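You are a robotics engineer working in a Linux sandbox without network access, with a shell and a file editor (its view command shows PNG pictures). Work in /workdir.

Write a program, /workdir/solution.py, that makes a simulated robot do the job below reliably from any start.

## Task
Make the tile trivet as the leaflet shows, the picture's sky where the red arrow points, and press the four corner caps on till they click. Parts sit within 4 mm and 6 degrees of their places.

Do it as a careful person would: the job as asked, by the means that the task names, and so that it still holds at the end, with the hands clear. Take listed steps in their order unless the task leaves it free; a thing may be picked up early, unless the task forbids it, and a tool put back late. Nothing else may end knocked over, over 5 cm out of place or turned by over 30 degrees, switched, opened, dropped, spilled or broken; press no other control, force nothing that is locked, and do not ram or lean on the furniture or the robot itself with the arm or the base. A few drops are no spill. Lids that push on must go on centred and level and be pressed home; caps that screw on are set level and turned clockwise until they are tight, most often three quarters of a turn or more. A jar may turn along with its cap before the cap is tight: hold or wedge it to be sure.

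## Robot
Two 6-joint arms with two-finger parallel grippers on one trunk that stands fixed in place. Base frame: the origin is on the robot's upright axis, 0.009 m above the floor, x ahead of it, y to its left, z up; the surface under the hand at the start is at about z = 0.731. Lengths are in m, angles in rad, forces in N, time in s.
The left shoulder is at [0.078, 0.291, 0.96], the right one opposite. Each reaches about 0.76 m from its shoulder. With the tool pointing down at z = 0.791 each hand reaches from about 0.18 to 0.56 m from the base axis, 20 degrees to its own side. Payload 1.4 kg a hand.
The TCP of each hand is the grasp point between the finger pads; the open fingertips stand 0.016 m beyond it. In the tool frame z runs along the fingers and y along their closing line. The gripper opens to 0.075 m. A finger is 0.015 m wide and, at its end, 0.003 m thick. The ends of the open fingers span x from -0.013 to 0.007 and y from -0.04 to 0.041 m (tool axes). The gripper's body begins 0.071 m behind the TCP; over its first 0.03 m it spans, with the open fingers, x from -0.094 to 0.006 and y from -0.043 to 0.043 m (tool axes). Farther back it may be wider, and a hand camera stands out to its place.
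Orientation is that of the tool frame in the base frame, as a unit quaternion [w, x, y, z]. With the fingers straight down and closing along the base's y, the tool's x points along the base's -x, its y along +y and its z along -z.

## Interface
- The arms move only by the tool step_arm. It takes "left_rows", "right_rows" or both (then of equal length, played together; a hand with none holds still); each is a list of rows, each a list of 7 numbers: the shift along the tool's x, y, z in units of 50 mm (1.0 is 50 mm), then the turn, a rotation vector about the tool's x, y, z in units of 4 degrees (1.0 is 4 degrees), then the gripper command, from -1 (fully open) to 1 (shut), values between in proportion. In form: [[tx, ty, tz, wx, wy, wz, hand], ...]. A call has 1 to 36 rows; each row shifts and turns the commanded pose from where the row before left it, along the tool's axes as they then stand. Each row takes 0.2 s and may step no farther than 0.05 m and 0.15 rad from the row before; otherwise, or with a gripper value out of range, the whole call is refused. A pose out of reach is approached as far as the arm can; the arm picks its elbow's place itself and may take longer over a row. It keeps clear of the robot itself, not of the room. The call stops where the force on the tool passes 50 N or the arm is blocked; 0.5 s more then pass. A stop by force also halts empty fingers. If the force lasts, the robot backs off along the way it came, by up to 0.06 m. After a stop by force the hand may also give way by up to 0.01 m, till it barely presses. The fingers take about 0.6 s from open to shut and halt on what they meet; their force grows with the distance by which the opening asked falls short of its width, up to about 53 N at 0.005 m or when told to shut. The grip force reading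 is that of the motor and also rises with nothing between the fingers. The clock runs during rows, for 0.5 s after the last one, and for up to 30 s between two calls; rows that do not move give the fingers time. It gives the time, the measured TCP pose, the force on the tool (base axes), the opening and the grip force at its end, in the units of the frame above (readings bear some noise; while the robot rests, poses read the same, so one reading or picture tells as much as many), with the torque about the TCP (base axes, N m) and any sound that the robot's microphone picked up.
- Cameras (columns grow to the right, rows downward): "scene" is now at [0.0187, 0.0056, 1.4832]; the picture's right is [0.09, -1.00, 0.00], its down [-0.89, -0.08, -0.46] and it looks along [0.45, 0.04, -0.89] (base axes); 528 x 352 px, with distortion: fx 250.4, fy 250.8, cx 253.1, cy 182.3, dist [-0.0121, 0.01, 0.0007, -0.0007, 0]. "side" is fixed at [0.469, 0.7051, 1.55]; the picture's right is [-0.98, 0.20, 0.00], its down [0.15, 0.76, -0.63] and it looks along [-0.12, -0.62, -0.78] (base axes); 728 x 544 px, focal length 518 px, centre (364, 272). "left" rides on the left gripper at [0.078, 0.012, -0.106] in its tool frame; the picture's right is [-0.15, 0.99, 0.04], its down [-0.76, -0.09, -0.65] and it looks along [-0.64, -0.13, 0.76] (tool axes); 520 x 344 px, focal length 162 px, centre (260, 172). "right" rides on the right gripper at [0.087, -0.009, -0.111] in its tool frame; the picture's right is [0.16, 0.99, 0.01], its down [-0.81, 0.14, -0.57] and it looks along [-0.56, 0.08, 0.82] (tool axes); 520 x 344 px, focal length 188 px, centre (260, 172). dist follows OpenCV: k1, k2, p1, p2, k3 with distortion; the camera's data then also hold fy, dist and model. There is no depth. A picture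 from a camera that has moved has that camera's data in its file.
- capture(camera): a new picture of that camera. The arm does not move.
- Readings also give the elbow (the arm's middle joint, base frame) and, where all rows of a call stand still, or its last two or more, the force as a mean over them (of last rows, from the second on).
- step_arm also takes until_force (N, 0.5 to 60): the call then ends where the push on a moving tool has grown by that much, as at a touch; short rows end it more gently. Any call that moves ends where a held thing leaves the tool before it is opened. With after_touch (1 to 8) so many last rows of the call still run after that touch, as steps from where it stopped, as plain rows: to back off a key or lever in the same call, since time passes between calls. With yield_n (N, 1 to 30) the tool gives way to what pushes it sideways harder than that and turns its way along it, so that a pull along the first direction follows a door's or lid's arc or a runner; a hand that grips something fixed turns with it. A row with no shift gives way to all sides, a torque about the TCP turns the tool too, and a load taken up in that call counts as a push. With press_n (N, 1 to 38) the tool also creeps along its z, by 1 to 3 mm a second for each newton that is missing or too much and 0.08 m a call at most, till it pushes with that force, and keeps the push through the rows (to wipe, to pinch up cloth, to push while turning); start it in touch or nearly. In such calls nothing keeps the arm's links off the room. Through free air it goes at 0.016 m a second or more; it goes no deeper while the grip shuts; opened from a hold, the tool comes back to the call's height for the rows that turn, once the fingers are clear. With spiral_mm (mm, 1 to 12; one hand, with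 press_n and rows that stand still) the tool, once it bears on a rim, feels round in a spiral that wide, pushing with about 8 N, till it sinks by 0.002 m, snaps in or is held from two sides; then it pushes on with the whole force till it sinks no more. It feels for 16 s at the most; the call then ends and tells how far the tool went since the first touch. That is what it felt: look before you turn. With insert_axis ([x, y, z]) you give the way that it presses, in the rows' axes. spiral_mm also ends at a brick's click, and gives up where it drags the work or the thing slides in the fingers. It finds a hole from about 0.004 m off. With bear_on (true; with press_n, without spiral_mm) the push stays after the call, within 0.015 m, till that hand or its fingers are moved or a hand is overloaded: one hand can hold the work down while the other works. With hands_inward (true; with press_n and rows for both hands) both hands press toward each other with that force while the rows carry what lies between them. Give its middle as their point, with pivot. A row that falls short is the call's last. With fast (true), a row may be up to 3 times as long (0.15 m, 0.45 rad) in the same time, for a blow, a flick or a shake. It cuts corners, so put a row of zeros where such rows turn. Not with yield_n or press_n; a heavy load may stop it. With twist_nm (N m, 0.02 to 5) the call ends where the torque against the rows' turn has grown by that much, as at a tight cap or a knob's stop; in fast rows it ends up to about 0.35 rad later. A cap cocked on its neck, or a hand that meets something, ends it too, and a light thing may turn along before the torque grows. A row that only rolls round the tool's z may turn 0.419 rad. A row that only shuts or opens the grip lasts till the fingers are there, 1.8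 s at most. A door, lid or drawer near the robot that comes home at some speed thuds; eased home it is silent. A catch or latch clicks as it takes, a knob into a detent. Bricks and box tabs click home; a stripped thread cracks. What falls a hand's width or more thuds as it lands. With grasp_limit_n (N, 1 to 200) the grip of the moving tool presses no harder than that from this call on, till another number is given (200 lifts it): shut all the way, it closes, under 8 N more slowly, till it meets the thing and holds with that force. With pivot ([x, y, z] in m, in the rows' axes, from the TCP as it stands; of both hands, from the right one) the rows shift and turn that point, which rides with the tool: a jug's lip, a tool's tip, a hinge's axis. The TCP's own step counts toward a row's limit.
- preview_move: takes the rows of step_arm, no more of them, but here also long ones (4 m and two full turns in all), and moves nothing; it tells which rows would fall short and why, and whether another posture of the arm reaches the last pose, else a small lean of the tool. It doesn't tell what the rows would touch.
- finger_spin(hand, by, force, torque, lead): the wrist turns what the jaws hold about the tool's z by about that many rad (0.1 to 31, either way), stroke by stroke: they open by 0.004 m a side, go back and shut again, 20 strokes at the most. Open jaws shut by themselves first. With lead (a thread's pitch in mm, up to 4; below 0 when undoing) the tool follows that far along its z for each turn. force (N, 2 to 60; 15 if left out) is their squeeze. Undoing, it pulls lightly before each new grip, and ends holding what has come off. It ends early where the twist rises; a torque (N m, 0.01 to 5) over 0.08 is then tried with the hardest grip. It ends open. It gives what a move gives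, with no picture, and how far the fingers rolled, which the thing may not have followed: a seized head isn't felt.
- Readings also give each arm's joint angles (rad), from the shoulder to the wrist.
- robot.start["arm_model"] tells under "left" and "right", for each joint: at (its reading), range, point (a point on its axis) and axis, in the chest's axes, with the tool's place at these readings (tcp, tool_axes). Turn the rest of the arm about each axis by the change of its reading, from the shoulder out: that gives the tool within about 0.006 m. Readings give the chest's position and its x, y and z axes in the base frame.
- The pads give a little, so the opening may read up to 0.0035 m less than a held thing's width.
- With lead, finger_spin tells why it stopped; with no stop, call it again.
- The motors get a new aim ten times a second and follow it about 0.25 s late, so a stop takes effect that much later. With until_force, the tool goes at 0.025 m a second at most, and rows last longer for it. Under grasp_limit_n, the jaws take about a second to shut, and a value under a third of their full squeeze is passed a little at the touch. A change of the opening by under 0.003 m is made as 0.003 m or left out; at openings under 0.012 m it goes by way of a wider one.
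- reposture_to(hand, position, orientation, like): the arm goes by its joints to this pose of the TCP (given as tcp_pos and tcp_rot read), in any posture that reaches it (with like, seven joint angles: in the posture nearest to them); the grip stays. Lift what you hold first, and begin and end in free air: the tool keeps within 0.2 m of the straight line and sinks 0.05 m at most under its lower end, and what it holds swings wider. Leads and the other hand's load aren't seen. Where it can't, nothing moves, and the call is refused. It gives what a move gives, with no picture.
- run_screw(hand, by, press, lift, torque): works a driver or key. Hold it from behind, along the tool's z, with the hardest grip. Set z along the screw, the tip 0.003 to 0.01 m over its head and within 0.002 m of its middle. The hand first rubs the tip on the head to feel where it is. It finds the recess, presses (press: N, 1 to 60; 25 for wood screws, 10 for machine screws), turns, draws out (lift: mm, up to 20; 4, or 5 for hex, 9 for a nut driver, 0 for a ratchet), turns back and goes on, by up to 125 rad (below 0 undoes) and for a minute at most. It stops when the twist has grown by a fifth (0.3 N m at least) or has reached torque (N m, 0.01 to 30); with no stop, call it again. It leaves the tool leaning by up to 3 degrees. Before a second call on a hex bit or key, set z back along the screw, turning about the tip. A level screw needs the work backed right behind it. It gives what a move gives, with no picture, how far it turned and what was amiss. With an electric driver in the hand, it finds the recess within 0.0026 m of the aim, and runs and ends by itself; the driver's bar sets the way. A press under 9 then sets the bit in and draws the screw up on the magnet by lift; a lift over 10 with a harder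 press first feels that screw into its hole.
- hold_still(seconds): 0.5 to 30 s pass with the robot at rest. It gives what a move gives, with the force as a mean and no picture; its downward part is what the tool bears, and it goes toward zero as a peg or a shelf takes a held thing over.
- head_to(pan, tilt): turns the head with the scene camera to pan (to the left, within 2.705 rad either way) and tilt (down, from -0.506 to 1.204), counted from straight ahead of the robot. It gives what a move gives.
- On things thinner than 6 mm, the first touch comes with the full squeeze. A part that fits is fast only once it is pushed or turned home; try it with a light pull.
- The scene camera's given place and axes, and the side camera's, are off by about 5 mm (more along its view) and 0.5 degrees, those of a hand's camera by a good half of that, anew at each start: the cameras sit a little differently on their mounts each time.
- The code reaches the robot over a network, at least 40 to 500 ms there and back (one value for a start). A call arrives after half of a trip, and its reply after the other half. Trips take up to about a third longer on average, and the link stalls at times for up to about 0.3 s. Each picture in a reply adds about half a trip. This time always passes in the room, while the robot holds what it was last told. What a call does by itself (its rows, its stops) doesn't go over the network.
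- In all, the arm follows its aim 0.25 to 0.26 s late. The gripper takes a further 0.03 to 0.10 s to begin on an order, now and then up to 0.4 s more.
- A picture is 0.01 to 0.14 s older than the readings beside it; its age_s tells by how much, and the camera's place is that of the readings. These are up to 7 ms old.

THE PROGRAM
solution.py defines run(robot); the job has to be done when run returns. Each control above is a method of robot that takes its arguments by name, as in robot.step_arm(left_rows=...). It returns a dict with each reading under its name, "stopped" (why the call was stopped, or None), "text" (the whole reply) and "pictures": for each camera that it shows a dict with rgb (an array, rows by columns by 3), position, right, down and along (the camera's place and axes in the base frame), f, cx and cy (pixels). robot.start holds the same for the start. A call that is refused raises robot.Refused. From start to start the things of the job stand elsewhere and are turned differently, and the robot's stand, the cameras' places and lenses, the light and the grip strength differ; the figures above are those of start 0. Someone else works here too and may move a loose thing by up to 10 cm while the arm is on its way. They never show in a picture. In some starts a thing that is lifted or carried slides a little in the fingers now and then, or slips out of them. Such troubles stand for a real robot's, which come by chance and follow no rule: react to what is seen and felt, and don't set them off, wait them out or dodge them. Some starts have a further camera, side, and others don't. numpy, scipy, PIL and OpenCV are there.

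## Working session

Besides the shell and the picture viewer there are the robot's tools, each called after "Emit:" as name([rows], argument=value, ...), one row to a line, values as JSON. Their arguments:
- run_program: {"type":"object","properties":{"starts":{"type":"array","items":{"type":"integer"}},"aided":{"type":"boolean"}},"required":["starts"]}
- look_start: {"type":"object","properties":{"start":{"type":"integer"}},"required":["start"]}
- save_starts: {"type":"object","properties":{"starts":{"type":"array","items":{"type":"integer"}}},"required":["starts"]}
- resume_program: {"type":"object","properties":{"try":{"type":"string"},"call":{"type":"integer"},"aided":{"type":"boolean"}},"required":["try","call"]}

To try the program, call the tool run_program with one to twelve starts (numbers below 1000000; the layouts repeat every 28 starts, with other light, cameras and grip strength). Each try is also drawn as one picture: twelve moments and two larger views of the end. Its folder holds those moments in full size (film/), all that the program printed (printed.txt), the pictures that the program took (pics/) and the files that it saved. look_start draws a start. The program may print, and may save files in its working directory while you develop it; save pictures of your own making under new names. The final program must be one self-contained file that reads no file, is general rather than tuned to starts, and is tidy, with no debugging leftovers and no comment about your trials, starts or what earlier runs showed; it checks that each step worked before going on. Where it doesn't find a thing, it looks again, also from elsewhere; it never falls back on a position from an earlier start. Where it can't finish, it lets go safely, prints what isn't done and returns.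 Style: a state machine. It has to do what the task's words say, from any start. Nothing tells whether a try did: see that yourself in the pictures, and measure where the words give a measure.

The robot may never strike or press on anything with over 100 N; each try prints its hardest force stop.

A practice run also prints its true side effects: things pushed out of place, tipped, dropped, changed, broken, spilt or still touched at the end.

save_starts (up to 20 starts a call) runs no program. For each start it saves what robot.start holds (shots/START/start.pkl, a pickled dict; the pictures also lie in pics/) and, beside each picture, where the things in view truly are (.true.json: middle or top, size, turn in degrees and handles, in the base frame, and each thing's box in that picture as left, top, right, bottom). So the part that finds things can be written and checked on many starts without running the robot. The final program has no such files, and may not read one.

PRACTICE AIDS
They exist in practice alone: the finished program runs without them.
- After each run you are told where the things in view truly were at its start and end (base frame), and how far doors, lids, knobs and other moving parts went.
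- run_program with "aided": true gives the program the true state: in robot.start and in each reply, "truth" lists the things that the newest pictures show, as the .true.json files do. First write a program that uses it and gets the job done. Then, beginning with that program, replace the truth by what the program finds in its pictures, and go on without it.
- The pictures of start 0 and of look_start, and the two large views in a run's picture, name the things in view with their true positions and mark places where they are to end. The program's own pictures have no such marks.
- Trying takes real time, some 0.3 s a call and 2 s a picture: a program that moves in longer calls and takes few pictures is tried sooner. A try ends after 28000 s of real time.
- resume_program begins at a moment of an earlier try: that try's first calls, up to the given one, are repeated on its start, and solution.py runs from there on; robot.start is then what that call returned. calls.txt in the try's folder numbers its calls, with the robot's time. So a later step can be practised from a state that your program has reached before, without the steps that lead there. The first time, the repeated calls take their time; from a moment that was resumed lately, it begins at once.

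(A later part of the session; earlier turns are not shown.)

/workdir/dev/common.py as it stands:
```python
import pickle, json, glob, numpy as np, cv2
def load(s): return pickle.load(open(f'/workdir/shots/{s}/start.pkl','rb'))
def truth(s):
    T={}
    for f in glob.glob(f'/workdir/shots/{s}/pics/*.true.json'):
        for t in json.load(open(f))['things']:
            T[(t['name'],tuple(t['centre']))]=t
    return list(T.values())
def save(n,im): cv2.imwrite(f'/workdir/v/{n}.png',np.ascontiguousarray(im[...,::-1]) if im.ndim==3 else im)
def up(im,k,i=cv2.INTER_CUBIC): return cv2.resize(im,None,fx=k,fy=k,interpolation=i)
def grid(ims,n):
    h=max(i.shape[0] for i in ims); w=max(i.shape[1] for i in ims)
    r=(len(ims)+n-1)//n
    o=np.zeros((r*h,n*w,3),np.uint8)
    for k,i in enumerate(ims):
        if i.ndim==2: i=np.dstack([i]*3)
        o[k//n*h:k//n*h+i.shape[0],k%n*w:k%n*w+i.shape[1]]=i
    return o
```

```bash
cd /workdir && cat src/80* src/90* exp/e8.py exp/rec.py lg build.py dev/replay.py dev/rv.py dev/sub.py
```

```text
# ---------------------------------------------------------------- the job

MOST_SETBACKS, MOST_MOVES, MOST_INSPECTIONS = 12, 50, 4  # for one step of the leaflet


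def lookouts(arm, board):
    """Poses well above the table from which the arm's camera sees the board, the best first."""
    random = np.random.default_rng(1)
    x, y, z, turn, tilt, roll = random.uniform([-0.2, -0.2, 0.07, -2.6, -0.3, -0.45],
                                               [0.06, 0.2, 0.18, 2.6, 0.7, 0.45], (8000, 6)).T
    poses = hand_at(shift(*origin(board)) @ level(x, y, z, turn), tilt, roll)
    poses = poses[arm.reaches(poses, 0.1)]
    hand = carried(poses, hand_points(0))
    poses = poses[(hand[..., 0].min(1) > 0.22) & (hand[..., 0].max(1) < board[0, 3] + 0.12)
                  & (hand[..., 2].min(1) > board[2, 3] + 0.06)]
    marks = carried(board, np.c_[tuple(combinations(np.linspace(-0.1, 0.1, 7), np.linspace(-0.08, 0.08, 5), 0))])
    arm.grip(0)
    shown = arm.look().shows(carried(arm.pose @ inverse(poses), marks)).mean(1)
    sight = origin(poses @ arm.mount) - origin(board)
    good = (shown > 0.8) & (length(sight) < 0.33) & (sight[:, 2] > 0.6 * length(sight))
    if not good.any():
        raise Setback("the board is too far away to look at")
    return poses[good][(length(sight) + length(sight[:, :2]) - 10 * shown)[good].argsort()]


def varied(arm, poses, count):
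    """So many of the poses, with postures as different as can be."""
    joints = arm.joints_for(poses) * [3, 2, 1.5, 1.5, 2, 0.8]
    chosen = [length(joints - joints.mean(0)).argmin()]
    while len(chosen) < count:
        chosen.append(length(joints[:, None] - joints[chosen]).min(1).argmax())
    return poses[sorted(chosen, key=lambda index: joints[index, 5])]


class Job(Builder):
    """The state machine. Each state is a method that returns the next one, or None at the end."""

    def __init__(self, robot):
        super().__init__(robot)
        self.steps, self.done = leaflet(MM), []
        self.move = None
        self.setbacks = self.moves = self.unseen = self.inspections_due = 0

    def run(self, state):
        while state:
            try:
                state = state()
            except (Setback, self.robot.Refused) as trouble:
                print("Setback:", trouble)
                self.setbacks += 1
                state = self.recover if self.setbacks < MOST_SETBACKS else self.give_up

    def measure_up(self):
        """Finds the board, and from views of it the kit's scale and the arms' errors."""
        scene = self.overview([0.0, 0.0, 0.4, -0.4][self.setbacks % 4])
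        face = TABLE_HEIGHT + BOARD_HEIGHT * MM
        eye, seen = origin(scene.pose), find_board(scene, board_shape(1), face)
        scale = (eye[2] - face) / (eye[2] - seen[2, 3])
        board, shape = level(*eye + scale * (origin(seen) - eye), heading(seen)), board_shape(scale)
        sightings = {arm: [] for arm in self.arms}
        for arm in self.arms:
            for pose in varied(arm, lookouts(arm, board), 12 + self.setbacks):
                self.call(arm, pose)
                view = arm.look()
                guess, _ = view.search(shape, board, 0.06, SMALL_TURNS["board"], 3 * MM)
                found, share = view.fit(shape, guess, np.repeat([0.02, 0.1], 3), radii=(10, 6, 4, 2, 2))
                if share > 0.8:
                    sightings[arm].append((arm.joints, arm.mount, inverse(view.pose) @ found))
            if len(sightings[arm]) < 8:
                raise Setback("too few good views of the board")
        scene = self.overview(self.pan)
        if length(between(seen, find_board(scene, board_shape(1), face))[[0, 1, 5]] * [1, 1, 0.1]) > 3 * MM:
            raise Setback("the board was moved")
        board, factor = calibrate(sightings, board)
        table = Table(self.arms, scale * factor, board)
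        self.scene_error = (inverse(scene.pose) @ board
                            @ inverse(find_board(scene, table.board.shape, face)) @ scene.pose)
        table.find_surface(self.overview())
        self.table, self.steps, self.setbacks = table, leaflet(table.unit), 0
        return self.survey

    def survey(self):
        """Brings the knowledge of the table up to date."""
        if not self.steps:
            return self.finish
        table, view = self.table, self.overview()
        table.review(view, undisturbed=not self.setbacks)
        table.discover([view], GOOD_LIKENESS)
        self.unseen = min(self.unseen, len(table.missing()))
        return self.plan if self.wanted() and len(table.missing()) == self.unseen else self.look_around

    def look_around(self):
        """Searches for missing parts from elsewhere: with the head turned, then with the hands."""
        table = self.table
        views = [self.overview(pan) for pan in (0.55, -0.55, 0.0)][::-1]
        table.discover(views, GOOD_LIKENESS)
        if table.missing():
            for arm in self.arms:
                arm.opening, outward = 0, np.sign(SHOULDERS[arm.side][1])
                for y in 0.58, 0.36, 0.12:
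                    self.call(arm, hand_at(level(0.32, y * outward, table.height + 0.13, 1.2 * outward)))
                    views.append(arm.look())
            table.discover(views + [self.view_board()], FAIR_LIKENESS)
        self.unseen = len(table.missing())
        return self.plan

    def plan(self):
        """Chooses the next move: first room and reach for the board, then the leaflet's step."""
        table = self.table
        self.moves += 1
        if self.moves > MOST_MOVES:
            return self.give_up
        board, reserved = table.board.pose, False
        in_the_way = table.lying_in(table.area([table.board], -6 * MM))
        if not in_the_way and step_costs(table, self.steps, board[None]).max() > AWKWARD_SLOT:
            self.move, swept = best_tow(table, self.steps)
            if self.move.cost < 0:
                board, reserved, in_the_way = self.move.goal, swept, table.lying_in(swept)
                if not in_the_way:
                    return self.move_board
        parts = in_the_way or self.wanted()
        if not parts:
            raise Setback(f"no {self.steps[0][0]} in sight")
        if not in_the_way and self.inspections_due and self.laid_tiles():
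            return self.inspect
        options, slots = [], dict(self.steps[::-1])
        for part in parts:
            if not in_the_way:
                options.append((best_build(table, part, slots[part.name]), self.build))
            if min((move.cost for move, _ in options), default=np.inf) > DETOUR_COST:
                options.append((best_detour(table, part, slots[part.name], board, reserved), self.move_over))
        if all(easiest_grasp(table, part, part.pose[None])[0] > AWKWARD_GRASP for part in parts):
            options += [(best_drag(table, part), self.draw_in) for part in parts]
        self.move, state = min(options, key=lambda option: option[0].cost)
        if self.move.cost > HOPELESS:
            self.table.doubt(self.move.part)
            raise Setback(f"cannot get at the {self.move.part.name}")
        return state

    def move_board(self):
        self.tow(self.move)
        self.table.board.pose = self.move.goal
        return self.survey

    def draw_in(self):
        self.drag(self.move)
        return self.survey

    def move_over(self):
        self.pick(self.move)
        self.put_down(self.move.goal)
        return self.survey

    def build(self):
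        """Does the leaflet's next step."""
        _, arm, part, _, goal = self.move
        board = self.table.board
        slot = inverse(board.pose) @ goal
        self.pick(self.move)
        self.travel(arm, raised(goal @ inverse(arm.hold), 0.036))
        self.inspections_due = MOST_INSPECTIONS
        {"rail": self.fit_rail, "tile": self.lay_tile, "cap": self.press_cap}[part.shape.kind](part, slot)
        self.done.append((self.steps.pop(0), part, board.shape))
        part.slot, board.shape = slot, board.shape.joined(part.shape, slot)
        self.setbacks = self.moves = 0
        if part.shape.kind != "tile" or len(self.laid_tiles()) % 4:
            self.inspections_due = 0  # only after a setback or a full row
        return self.survey

    def inspect(self):
        """Looks over the laid tiles; one that has shifted is pushed back, one that is gone laid anew."""
        self.inspections_due -= 1
        board, (gone, shifted) = self.table.board, self.faults()
        in_front = [part for part in self.laid_tiles()[-4:] if part in shifted]
        if gone:
            while gone[0].slot is not None:
                step, part, board.shape = self.done.pop()
                part.pose, part.slot = board.pose @ part.slot, None
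                self.steps.insert(0, step)
        elif in_front:
            self.true_up(in_front[0], in_front[0].slot)
        else:
            self.inspections_due = 0
        return self.survey

    def recover(self):
        """Gets the working hand empty and clear of the work."""
        arm, table = self.arm, self.table
        if table is None:
            return self.measure_up
        if arm.holds():
            self.rise(0.03)
            places, cramped = resting_places(table, arm.load)
            cost = (effort(table, table.relief(arm.load), arm, places @ inverse(arm.hold), arm.width + JAW_ROOM)
                    + cramped + 5 * length(origin(places) - origin(arm.pose)))
            self.put_down(places[cost.argmin()])
        elif arm.pose[2, 3] < table.height + 0.12:
            self.let_go()
        arm.load = arm.hold = None
        return self.survey

    def finish(self):
        """Takes a last look at the trivet and clears the hands."""
        self.overview()
        for part in sum(self.faults(), []):
            print("Not done: the", part.name, "is out of its place")
        self.overview()

    def give_up(self):
        print("Not done:", ", ".join(name for name, _ in self.steps))
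        for leave in self.recover, self.overview:
            try:
                leave()
            except (Setback, self.robot.Refused) as trouble:
                print("While clearing the hands:", trouble)

    def wanted(self):
        """The loose parts that would do for the next step."""
        return [part for part in self.table.loose() if part.name == self.steps[0][0]]

    def laid_tiles(self):
        return [part for part in self.table.built() if part.shape.kind == "tile"]

    def view_board(self):
        """A picture of the whole board from the nearer hand."""
        board = self.table.board.pose
        arm = min(self.arms, key=lambda arm: length(origin(board) - SHOULDERS[arm.side]))
        self.park(arm)
        self.call(arm, lookouts(arm, board)[0])
        return arm.look()

    def faults(self):
        """The laid tiles that are gone, and those that have shifted."""
        view = self.view_board()
        board, gone, shifted = self.sight_board(view), [], []
        for part in self.laid_tiles():
            (x, y, turn), score = self.misplacement(view, board, part, part.slot)
            if score < 0.3:
                gone.append(part)
            elif np.hypot(x, y) > 4 * MM or abs(turn) > 6.5 * DEG:
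                shifted.append(part)
        return gone, shifted
def run(robot):
    job = Job(robot)
    job.run(job.measure_up)
def run(robot):
    _G['log']=open('log.txt','w'); _G['t0']=_tm.time(); _G['rob']=rob=_Rec(robot,0)
    job=Job(rob); job.measure_up(); job.survey(); _state('plan')(job); T=job.table; rng=np.random.default_rng(1)
    caps=[p for p in T.parts if p.name=='cap' and p.pose is not None]; S=[s for n,s in job.steps if n=='cap']
    def shots(arm,spot,tag):
        for yaw,tilt,h in (0,0,.02),(60,0,.02),(-60,0,.02),(100,-20,.02),(-100,-20,.02),(0,25,.02),(0,0,.047):
            d=origin(spot)-SHOULDERS[arm.side]; P=hand_at(level(spot[0,3],spot[1,3],T.height+h,np.arctan2(d[1],d[0])+yaw*DEG),tilt*DEG)
            if arm.reaches(P):
                arm.opening=.035; job.travel(arm,P); arm.look(); LOG('SHOT',tag,*(origin(spot)/MM),heading(spot)/DEG)
        job.overview(); LOG('SCENE',tag,*(origin(spot)/MM),heading(spot)/DEG)
    try:
      for slots in S[0],S[2]:
        m=cheapest([best_build(T,p,slots) for p in caps]); arm=m.arm
        if m.cost>15: continue
        caps.remove(m.part); slot=inverse(T.board.pose)@m.goal; LOG('CAPMOVE',arm.side,origin(m.goal)/MM,np.arcsin(m.grasp[2,0])/DEG)
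        job.pick(m); job.travel(arm,raised(m.goal@inverse(arm.hold),.036)); arm.clicked=False
        for i in range(16):
            if i%4==0: place=job.align(raised(slot,.012),1.5*MM)@slot
            o=rng.uniform(-3,3,2)*MM*(i<13); aim=place@shift(*o)
            for _ in range(4):
                if job.miss(raised(aim,.012))>.9*MM: arm.go(raised(aim,.012)@inverse(arm.hold))
            a=job.offset(place).mean(0); arm.go(raised(aim,2*MM)@inverse(arm.hold),.004); b=job.offset(place).mean(0)
            arm.press(4); c=job.offset(place).mean(0); arm.press(0); d=job.offset(place).mean(0)
            LOG('PECK',o/MM,a/MM,b/MM,c/MM,d/MM,arm.clicked)
            if arm.clicked or (i>=13 and c[2]<3*MM): break
            arm.nudge(UP*.012)
        arm.press_home(); job.release(slot); m.part.slot=slot; job.survey()
      # tumble one
      p=min(caps,key=lambda p:easiest_grasp(T,p,p.pose[None])[0])
      places,cr=resting_places(T,p); best=[]
      for arm in T.arms:
        g,c=grasps_for(p.shape,False); c0=grasp_costs(T,arm,p,p.pose[None],False)[0]
        e=sum(effort(T,T.relief(p),arm,places@hand_at(shift(z=.007),t*DEG),.03) for t in (44,0,-44))+cr
        best.append((e.min()+c0.min(),arm,places[e.argmin()],g[c0.argmin()]))
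      e,arm,spot,g=min(best,key=lambda b:b[0]); LOG('TUMBLE',e,arm.side,origin(spot)/MM)
      job.pick(Move(0,arm,p,g,None)); job.put_down(spot@spin(Z,-np.arctan2(-g[0,1],g[1,1]))); job.locate(arm.look(),p,.01)
      spot=level(*origin(p.pose),heading(spot)); shots(arm,spot,'up')
      for tag,h0,h1 in ('side',5.75,8),('down',8,5.75),('side2',5.75,8),('up2',8,5.75):
        H=lambda t,h:spot@shift(z=h*T.unit)@spin(Y,-t*DEG)@hand_at(shift(z=1*MM))
        arm.opening=.03; job.call(arm,raised(H(44,h0),.02)); arm.settle(raised(H(44,h0),.013),1.5*MM); arm.settle(H(44,h0),1.2*MM); arm.grip(0); arm.go(raised(arm.pose,.02)); arm.look(); LOG('HELD',tag)
        arm.follow(np.array([raised(H(t,h1),.02) for t in np.linspace(44,-44,30)]),.02); arm.look(); arm.settle(raised(H(-44,h1),3*MM),1.5*MM); job.touch_down(2*MM); job.let_go(.012); arm.look()
        shots(arm,spot,tag)
    except (Setback,robot.Refused) as e: print(e)
# ---- development wrapper: trace, record, checkpoints
import pickle as _pk, os as _os, time as _tm, sys as _sys
np.set_printoptions(precision=1,suppress=True,linewidth=250)
_U=np.repeat([MM,DEG],3)
class _Rec:
    def __init__(s,robot,n=0):
        s.r=robot; s.start=robot.start; s.Refused=robot.Refused; s.n=n; s.t=0; s.last={}
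        s.f=open('rec.pkl','wb'); s.keep('start',{},robot.start)
    def keep(s,name,k,r):
        q={a:b for a,b in r.items() if a not in('pictures',)}
        q['pictures']={c:{a:b for a,b in p.items() if a!='rgb'} for c,p in (r.get('pictures') or {}).items()}
        if name=='capture':
            for c,p in r['pictures'].items(): q['pictures'][c]['png']=cv2.imencode('.png',np.asarray(p['rgb']))[1]
        _pk.dump((s.n,name,k,q),s.f); s.f.flush()
    def __getattr__(s,name):
        def f(**k):
            s.n+=1; r=getattr(s.r,name)(**k); s.t=r.get('time_s',s.t); s.keep(name,k,r)
            if name!='capture': s.last=r
            ex=[l for l in r.get('text','').split('\n') if any(w in l for w in('sound','click','thud','heard'))]
            if r.get('stopped') or ex: LOG('  !!',r.get('stopped'),ex)
            return r
        return f
_G={'log':None,'rob':None,'depth':0,'draw':None}
def LOG(*a):
    print(_G['rob'].n,' '*_G['depth'],*[round(float(x),2) if isinstance(x,(float,np.floating)) else x for x in a],file=_G['log'],flush=True)
def _wrap(cls,name,pre=None,post=None):
    if not hasattr(cls,name): return
    f=getattr(cls,name)
    def g(s,*a,**k):
        if pre: pre(s,*a,**k)
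        _G['depth']+=1
        try: r=f(s,*a,**k)
        finally: _G['depth']-=1
        if post: post(r,s,*a,**k)
        return r
    g.__name__=name; setattr(cls,name,g)
def _fitlog(r,v,sh,g,*a,**k):
    LOG('fit',sh.kind,between(g,r[0])/_U,r[1])
    e=sh.edges_from(origin(inverse(r[0])@v.pose)); P=carried(r[0],e[:,:3])
    with open('fits.pkl','ab') as f: _pk.dump((_G['rob'].n,sh.kind,v.pixels(P).astype(np.float32),v.shows(P),v.pose,g,r[0],sh.unit,sh.size),f)
_wrap(View,'fit',post=_fitlog)
_wrap(View,'search',post=lambda r,v,sh,g,*a:v.pose[2,3]<1.3 and a[-1]!=3*MM and LOG('search',sh.kind,(between(g,r[0])/_U)[[0,1,5]],r[1]))
def _looklog(v,a):
    with open('looks.pkl','ab') as f: _pk.dump((_G['rob'].n,a.side,v.pose,a.pose,a.width),f)
_wrap(Arm,'look',post=_looklog)
def _n0(s,*a,**k): s._p=s.pose
_wrap(Arm,'nudge',_n0,lambda r,s,v,*a,**k:LOG('nudge',v/MM,k or '','->',(origin(s.pose)-origin(s._p))/MM,between(s._p,s.pose)[3:]/DEG,np.array(r[s.side+'_contact_force'])))
_wrap(Arm,'go',_n0,lambda r,s,g,*a,**k:LOG('go',(origin(g)-origin(s._p))/MM,'left',(origin(g)-origin(s.pose))/MM,between(s.pose,g)[3:]/DEG))
_wrap(Arm,'grip',_n0,lambda r,s,o,**k:LOG('grip',o/MM,s.width/MM,(origin(s.pose)-origin(s._p))/MM))
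_wrap(Handler,'travel',lambda s,a,g,*r,**k:LOG('travel',a.side,origin(g)/MM,a.joints_for(g)))
for _n in 'pick put_down let_go touch_down align fit_rail lay_tile push_tile press_cap fingers_to tow drag thread true_up view_board'.split():
    _wrap(Job,_n,lambda s,*a,_n=_n,**k:LOG(_n))
_wrap(Job,'offset',post=lambda r,*a:LOG('offset',r.ravel()/MM))
_wrap(Job,'misplacement',post=lambda r,s,v,b,p,sl:LOG('MISPL',p.name,r[0]/[MM,MM,DEG],r[1]))
_wrap(Arm,'press',_n0,lambda r,s,f:LOG('press',f,(origin(s.pose)-origin(s._p))/MM,between(s._p,s.pose)[3:]/DEG,np.array(_G['rob'].last[s.side+'_contact_force']),s.width/MM,s.clicked))
_wrap(Arm,'stir',_n0,lambda r,s,f:LOG('stir',f/MM,(origin(s.pose)-origin(s._p))/MM))
def _d0(T,*a): T._m=T.missing()
def _d1(r,T,v,least):
    m=T._m; del T._m
    if m: LOG('FOUND',len(v),least,'; '.join(p.name.replace('tile ','t').replace(' of row ','r')+(' none' if p.pose is None else ' %d,%d,%d %d %.2f'%(*(origin(p.pose)-UP*T.height)/MM,heading(p.pose)/DEG,p.score)) for p in m))
_wrap(Table,'discover',_d0,_d1)
_cal=calibrate
def calibrate(si,b):
    r=_cal(si,b); LOG('CAL',origin(r[0])/MM,r[1],[len(v) for v in si.values()])
    for a in si: LOG('CAL',a.side,a.errors/ERROR_SPREAD)
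    return r
def _state(name):
    def pre(s):
        LOG('STATE',name,s.steps[0][0] if s.steps else '','t=%d real=%d'%(_G['rob'].t,_tm.time()-_G['t0']))
        if name in('build','move_over','draw_in','move_board'): c=s.move; LOG('STATE  move',c.cost,c.arm.side,c.part.name,origin(c.part.pose)[:2]/MM,round(heading(c.part.pose)/DEG),'->',origin(c.goal)[:2]/MM,round(heading(c.goal)/DEG),'tilt',np.arcsin(c.grasp[2,0])/DEG)
        if name=='plan':
            _os.makedirs('ck',exist_ok=True)
            with open('ck/%d.pkl'%_G['rob'].n,'wb') as f: _P(f).dump({k:v for k,v in s.__dict__.items() if k not in('move',)})
    return pre
class _P(_pk.Pickler):
    def persistent_id(s,o):
        if o is _G['rob']: return 'robot'
        if isinstance(o,type) and globals().get(o.__name__) is o: return o.__name__
class _L(_pk.Unpickler):
    def persistent_load(s,i): return _G['rob'] if i=='robot' else globals()[i]
for _n in 'measure_up survey plan move_over build recover inspect move_board draw_in look_around finish give_up'.split(): _wrap(Job,_n,_state(_n))
_print=print
def print(*a,**k):
    if 'file' not in k and _G['log']: LOG('PRINT',*a)
    _print(*a,**k)
RESUME=None
def run(robot):
    _G['log']=open('log.txt','w'); _G['t0']=_tm.time(); _G['rob']=rob=_Rec(robot,RESUME[1] if RESUME else 0)
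    job=Job(rob); _G['job']=job
    if RESUME:
        job.__dict__.update(_L(open('/workdir/runs/%s/ck/%d.pkl'%RESUME,'rb')).load())
        T=job.table; N=Table(T.arms,T.unit/MM,T.board.pose); T.board.shape=N.board.shape
        for p,q in zip(T.parts,N.parts):
            p.shape=q.shape
            for k,v in q.__dict__.items(): p.__dict__.setdefault(k,v)
            if p.slot is not None: T.board.shape=T.board.shape.joined(p.shape,p.slot)
        for k,v in N.__dict__.items(): T.__dict__.setdefault(k,v)
        if 'after_resume' in globals(): return after_resume(job)
    job.run(job.plan if RESUME else job.measure_up)
#!/bin/bash
# lg RUN from to [grep]
awk -v a=${2:-0} -v b=${3:-99999} '$1>=a && $1<=b' /workdir/runs/$1/log.txt | sed 's/  */ /g; s/\[ /[/g; s/ \]/]/g; s/-0\.\([] ]\)/0\1/g; s/\.\([] ]\)/\1/g' | grep -E "${4:-.}" | cut -c1-200
import glob,sys
parts=[open(f).read().strip('\n') for f in sorted(glob.glob('/workdir/src/*.py'))]
for n in sys.argv[1:]:
    parts.append("RESUME=('%s',%s)"%tuple(n.split(':')) if ':' in n else open(f'/workdir/exp/{n}.py').read())
open('/workdir/solution.py','w').write('\n\n\n'.join(parts)+'\n')
compile(open('/workdir/solution.py').read(),'solution.py','exec')
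"""replay.py RUN [x0,y0,x1,y1,zoom,cols] calls...: recorded pictures with fit overlays ('-' before a call: no overlay)"""
import sys,pickle,os,glob,numpy as np,cv2
from common import save,up,grid
def stream(run,name):
    g=glob.glob(f'/workdir/runs/{run}/{name}') or glob.glob(f'/workdir/runs/{run}*/{name}'); out=[]
    if not g: return out
    f=open(g[0],'rb')
    while True:
        try: out.append(pickle.load(f))
        except Exception: return out
def records(run): return stream(run,'rec.pkl')
def pic(r):
    for c,p in r['pictures'].items():
        if 'png' in p: p=dict(p); p['rgb']=cv2.imdecode(p['png'],1); return c,p
def dots(im,spots,crop,z,col=(0,255,0)):
    for u,v in (spots-crop[:2]+.5)*z-.5:
        if 0<=u<im.shape[1] and 0<=v<im.shape[0]: cv2.circle(im,(int(u*16),int(v*16)),16 if z>2.5 else 8,col,-1,cv2.LINE_AA,4)
def show(run,calls,crop=(0,0,528,352),z=1.4,n=2):
    R={r[0]:r for r in records(run)}; x0,y0,x1,y1=crop; F=stream(run,'fits.pkl'); ims=[]
    for c in calls:
        im=up(pic(R[abs(c)][3])[1]['rgb'][y0:y1,x0:x1],z)
        for f in F:
            if f[0]==c: dots(im,f[2][f[3]],np.array(crop),z,(0,200,255) if f[1]=='board' else (0,255,0))
        cv2.putText(im,str(abs(c)),(4,16),0,.6,(255,255,0),2); ims.append(im)
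    save('a',grid(ims,n))
if __name__=='__main__':
    a=sys.argv[2:]; k={}
    if ',' in a[0]: v=eval(a.pop(0)); k=dict(crop=v[:4],z=v[4],n=v[5])
    show(sys.argv[1],[int(c) for c in a],**k)
from lib import *
from replay import records,pic,stream,dots
class _L(pickle.Unpickler):
    def persistent_load(s,i): return None if i=='robot' else globals()[i]
def ck(run,n=None):
    fs=sorted(glob.glob(f'/workdir/runs/{run}/ck/*.pkl'),key=lambda f:int(os.path.basename(f)[:-4]))
    if n: fs=[f for f in fs if int(os.path.basename(f)[:-4])<=n][-1:] or fs
    return _L(open(fs[0],'rb')).load()
class Cam:
    def capture(s,camera): return {'pictures':{camera:s.p}}
def views(run):
    """call -> View (with .tool, .side)"""
    J=ck(run); arms={a.side:a for a in J['arms']}; out={}; cam=Cam()
    for n,name,k,r in records(run):
        if name=='step_arm':
            for s,a in arms.items():
                if s+'_rows' in k: a.note(r)
        if name=='capture':
            c,cam.p=pic(r)
            if c in arms: a=arms[c]; a.robot=cam; v=a.look(); v.tool=a.pose; v.width=a.width
            else: v=View(cam.p,camera_pose(cam.p)@J['scene_error'])
            v.side=c; v.truth=r.get('truth'); out[n]=v
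    return out
def rect(v,plane,x0,x1,y0,y1,unit,k=8,tick=5):
    im=v.from_above(plane,np.arange(x0,x1,1/k)*unit,-np.arange(-y1,-y0,1/k)*unit)[0].clip(0,255).astype(np.uint8)
    for x in range(-(-x0//tick)*tick,x1,tick):
        for y in range(-(-y0//tick)*tick,y1,tick): cv2.circle(im,((x-x0)*k,(y1-y)*k),2 if x%10==0 and y%10==0 else 1,(0,255,0),-1)
        if x%10==0: cv2.putText(im,str(x),((x-x0)*k-12,12),0,.4,(255,255,0))
    return im
def over(v,items,crop=(0,0,520,344),z=2):
    im=up(v.rgb.astype(np.uint8)[crop[1]:crop[3],crop[0]:crop[2]],z)
    for i,(sh,p) in enumerate(items):
        P=carried(p,sh.edges_from(origin(inverse(p)@v.pose))[:,:3]); dots(im,v.pixels(P)[v.shows(P)],np.array(crop),z,[(0,255,0),(0,200,255),(255,0,255)][i%3])
    return im
def sub(f,a,b):
    import glob
    f=glob.glob('/workdir/src/%s*.py'%f)[0] if f[0].isdigit() else f
    s=open(f).read(); assert s.count(a)==1,(f,a,s.count(a)); open(f,'w').write(s.replace(a,b))
def span(f,a,b,new):
    import glob
    f=glob.glob('/workdir/src/%s*.py'%f)[0] if f[0].isdigit() else f
    s=open(f).read(); assert s.count(a)==1,(f,a,s.count(a)); i=s.index(a); j=s.index(b,i+1) if b else len(s); open(f,'w').write(s[:i]+new+s[j:])
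```

```bash
cd /workdir && ./lg 021_start7 0 9999 'SHOT|HELD|SCENE|TUMBLE|PRINT|!!' ; ./lg 021_start25 0 9999 'SHOT|HELD|SCENE|TUMBLE|PRINT|!!'; ./lg 021_start7 0 9999 'PECK|CAPMOVE'
```

```text
226 !! None ['heard: snap']
345 !! None ['heard: snap']
351 TUMBLE 0.0 left [440 400 743.7]
377 SHOT up 438.45 399.51 743.7 90.0
380 SHOT up 438.45 399.51 743.7 90.0
383 SHOT up 438.45 399.51 743.7 90.0
386 SHOT up 438.45 399.51 743.7 90.0
389 SHOT up 438.45 399.51 743.7 90.0
392 SHOT up 438.45 399.51 743.7 90.0
395 SHOT up 438.45 399.51 743.7 90.0
398 SCENE up 438.45 399.51 743.7 90.0
407 HELD side
419 SHOT side 438.45 399.51 743.7 90.0
422 SHOT side 438.45 399.51 743.7 90.0
425 SHOT side 438.45 399.51 743.7 90.0
428 SHOT side 438.45 399.51 743.7 90.0
431 SHOT side 438.45 399.51 743.7 90.0
434 SHOT side 438.45 399.51 743.7 90.0
437 SHOT side 438.45 399.51 743.7 90.0
440 SCENE side 438.45 399.51 743.7 90.0
449 HELD down
462 SHOT down 438.45 399.51 743.7 90.0
465 SHOT down 438.45 399.51 743.7 90.0
468 SHOT down 438.45 399.51 743.7 90.0
471 SHOT down 438.45 399.51 743.7 90.0
474 SHOT down 438.45 399.51 743.7 90.0
477 SHOT down 438.45 399.51 743.7 90.0
480 SHOT down 438.45 399.51 743.7 90.0
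483 SCENE down 438.45 399.51 743.7 90.0
493 HELD side2
505 SHOT side2 438.45 399.51 743.7 90.0
508 SHOT side2 438.45 399.51 743.7 90.0
511 SHOT side2 438.45 399.51 743.7 90.0
514 SHOT side2 438.45 399.51 743.7 90.0
517 SHOT side2 438.45 399.51 743.7 90.0
520 SHOT side2 438.45 399.51 743.7 90.0
523 SHOT side2 438.45 399.51 743.7 90.0
526 SCENE side2 438.45 399.51 743.7 90.0
537 HELD up2
545 PRINT something is in the hand's way
236 !! None ['heard: snap']
372 !! None ['heard: snap']
378 TUMBLE 0.0 right [340 -460 744.4]
402 SHOT up 343.4 -460.04 744.37 -90.0
405 SHOT up 343.4 -460.04 744.37 -90.0
408 SHOT up 343.4 -460.04 744.37 -90.0
411 SHOT up 343.4 -460.04 744.37 -90.0
414 SHOT up 343.4 -460.04 744.37 -90.0
417 SHOT up 343.4 -460.04 744.37 -90.0
420 SHOT up 343.4 -460.04 744.37 -90.0
423 SCENE up 343.4 -460.04 744.37 -90.0
431 HELD side
438 PRINT something is in the hand's way
89 CAPMOVE left [549.2 47.5 771] -20.0
110 PECK [0.1 2.7] [0.5 1.9 10.8] [0.2 3.1 8] [0.2 2.8 7] [0.3 4.3 8.2] False
118 PECK [-2.1 2.7] [-0.3 4.4 15] [-0.2 2.5 7.6] [0 1.4 5.7] [-0.3 2.5 7.3] False
126 PECK [-1.1 -0.5] [0 -2 9] [-1.5 -1.7 5.9] [-2.7 -2.9 -0.6] [-1.8 -1.7 1.9] False
134 PECK [2 -0.5] [4.5 0.9 14.6] [2.1 -1.1 6.9] [2.5 -1.9 5.1] [1.8 -0.8 7] False
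150 PECK [0.3 -2.8] [-0.2 -2.5 12.8] [0.7 -1.8 4.7] [0.6 -2.7 0.2] [0.4 -2.5 1.8] False
158 PECK [1.5 0.2] [2.3 -0.3 12.9] [1.9 1.9 7.8] [1.9 1.1 6.4] [1.8 2.1 7.8] False
166 PECK [-1 1.7] [0.2 2.2 13.2] [-1.7 4.5 8.6] [-1.9 3.6 6.6] [-1.6 4.8 8.8] False
174 PECK [-1.2 -0.3] [-2.7 -0.1 13.2] [-2.1 2.1 8.2] [-2.4 1.5 6.5] [-1.8 1.9 7.7] False
185 PECK [-2.2 -0.6] [-2.9 -0.4 13.3] [-2.2 -0.5 7.4] [-1.7 -0.9 5.9] [-1.7 -0.4 7.3] False
190 PECK [-1.8 -1.4] [-1.2 -0.9 12] [-0.8 -1.6 2.8] [-0.9 -2.8 0.1] [-1 -2.1 2] False
198 PECK [1.5 -1.3] [0.8 -1.6 10.5] [0.5 -0.7 8] [0.7 -1.6 6.1] [0.4 -0.7 7.8] False
206 PECK [-0.1 2.9] [0.3 4.9 16.2] [-0.1 4.1 8.1] [0.3 3.6 6.3] [0.1 3.7 7.8] False
212 PECK [2.8 1.3] [2.7 1.5 12.4] [4.8 3.5 7.7] [4.9 2.6 5.8] [5.1 3 7.4] False
219 PECK [0 0] [-0.1 -0.1 12.2] [0.8 2.4 7.3] [1.5 1.5 5.5] [1.7 1.6 7.1] False
224 PECK [0 0] [0.4 0.3 13.1] [0.3 -1.6 5.5] [0 -2.9 -0.8] [0.1 -2.1 1.4] False
232 CAPMOVE right [342.1 -116.4 771] -0.0
254 PECK [0.1 -2.3] [-0.1 -2.2 11.3] [-0.9 -0.5 6] [1 -0.3 0] [0 -0.5 0.8] False
262 PECK [0.7 1.7] [0.5 1.3 11.7] [-0.1 3.7 6.7] [0.1 3.4 6] [-0.5 3.7 6.6] False
268 PECK [0.7 2.5] [0.8 2.5 11.6] [1.9 1.4 6.5] [2.4 1.1 6.1] [1.5 1.1 6.6] False
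274 PECK [-2.8 0.2] [-2.8 1 11.2] [-5.2 1 6.6] [-4.6 1.3 5.9] [-5.6 1 6.6] False
284 PECK [-0.2 -2.6] [-1 -2.7 11.9] [-0.4 -3.4 6.3] [0.2 -3.4 5.6] [-0.6 -3.5 6.4] False
289 PECK [0.8 2.1] [1.5 2.5 11.9] [-0.1 3.5 6.5] [0.5 3.7 5.8] [-0.5 2.9 6.5] False
295 PECK [0.6 -1.4] [0.5 -1.3 12.5] [0.8 -0.8 4.6] [1.4 -1.4 -0.2] [0.6 -1.7 0.3] False
300 PECK [2 0.1] [2.2 0.8 13.2] [2 0.8 6.4] [2.9 0 -0.5] [2.7 -0.7 0.5] False
307 PECK [0.1 1.5] [-0.2 1.8 12.6] [-1.1 1.9 6.4] [-0.7 1.9 5.9] [-2.2 1.7 6.2] False
313 PECK [-2.1 1.9] [-2.6 2 11.5] [-3.6 2.8 6.2] [-2.9 2.7 5.7] [-3.9 2.3 6.1] False
320 PECK [1.1 1.7] [1.5 1.1 11.3] [0.6 0.2 1.9] [1.5 0.2 -0.5] [0.9 -0.3 0.2] False
327 PECK [-1.9 1.8] [-1.6 1.9 11.7] [-2.8 3.1 6.2] [-2.5 3.2 5.8] [-3.3 3 6.4] False
336 PECK [-1.9 -2.5] [-1.9 -2.1 11.5] [-2.3 -3 6.5] [-1.9 -3 5.8] [-3.8 -2.4 6.4] False
343 PECK [0 0] [-0.8 -0.1 11.5] [0.2 -0.6 2.1] [1.4 -0.6 0] [0.5 -0.8 0.7] False
```

```bash
cd /workdir/dev && python replay.py 021_start7 180,110,340,250,2.2,4 -377 -380 -392 -395 -419 -422 -425 -428 -431 -437 -462 -465 -477 -480 -505 -508 -511 -523 -407 -449 -493 -537 -108 -252
```

```text
Traceback (most recent call last):
  File "/workdir/dev/replay.py", line 29, in <module>
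    show(sys.argv[1],[int(c) for c in a],**k)
    ~~~~^^^^^^^^^^^^^^^^^^^^^^^^^^^^^^^^^^^^^
  File "/workdir/dev/replay.py", line 21, in show
    im=up(pic(R[abs(c)][3])[1]['rgb'][y0:y1,x0:x1],z)
          ~~~~~~~~~~~~~~~~~^^^
TypeError: 'NoneType' object is not subscriptable
```

View /workdir/v/a.png

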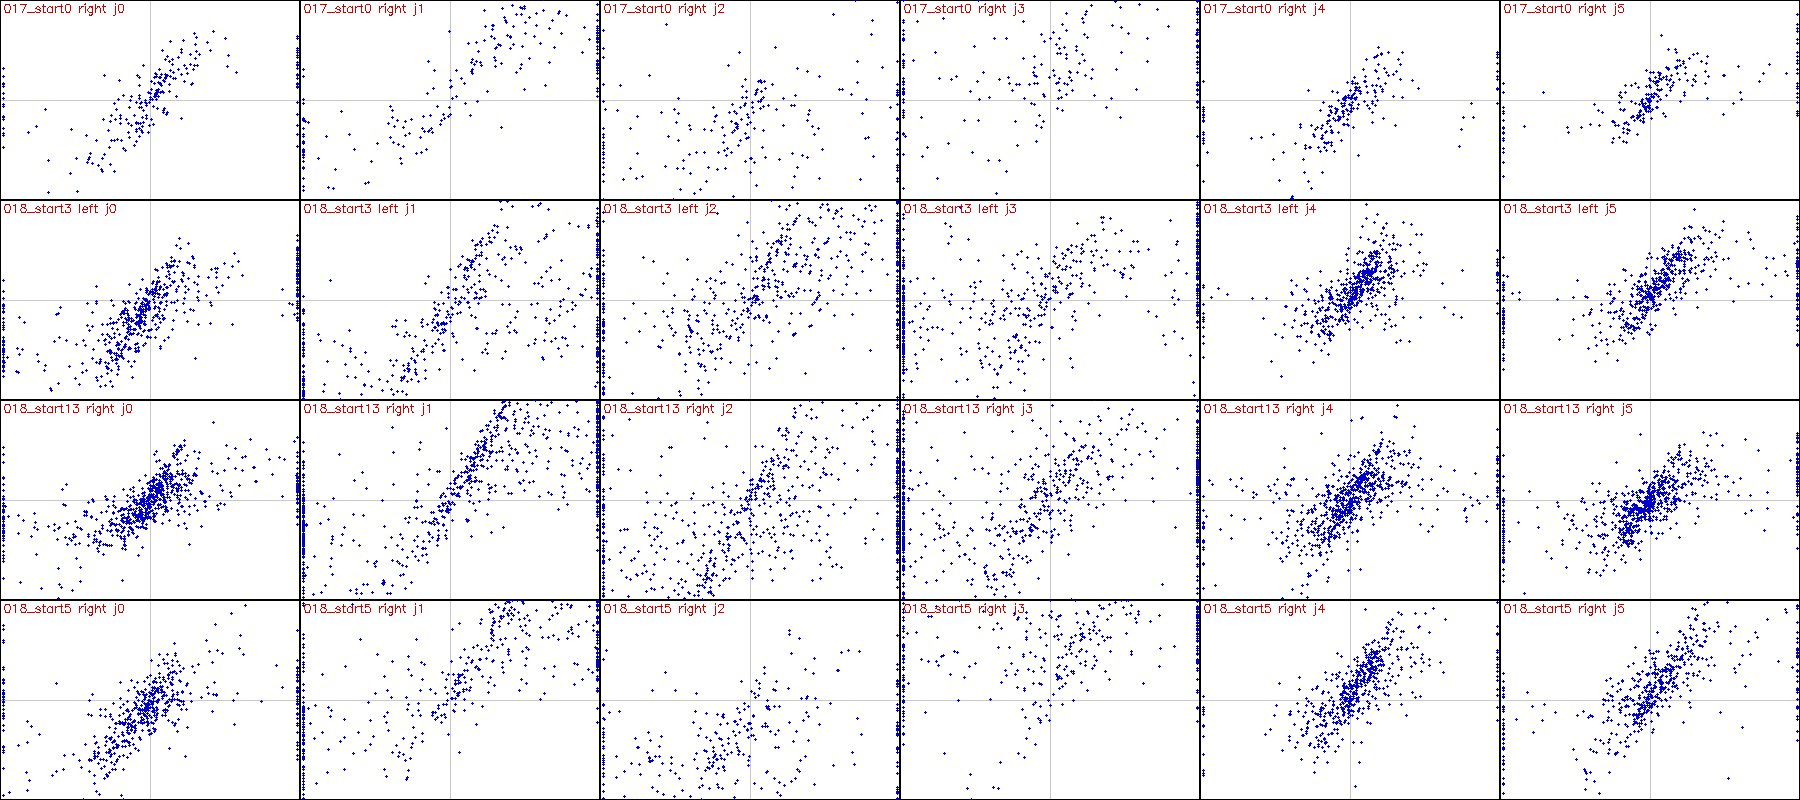

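```bash
cd /workdir/dev && python replay.py 021_start7 180,110,340,250,1.8,5 -377 -380 -392 -395 -419 -422 -425 -428 -431 -437 -462 -465 -477 -480 -505 -508 -511 -523 -407 -449 -493 -537
```

```text
(no output)
```

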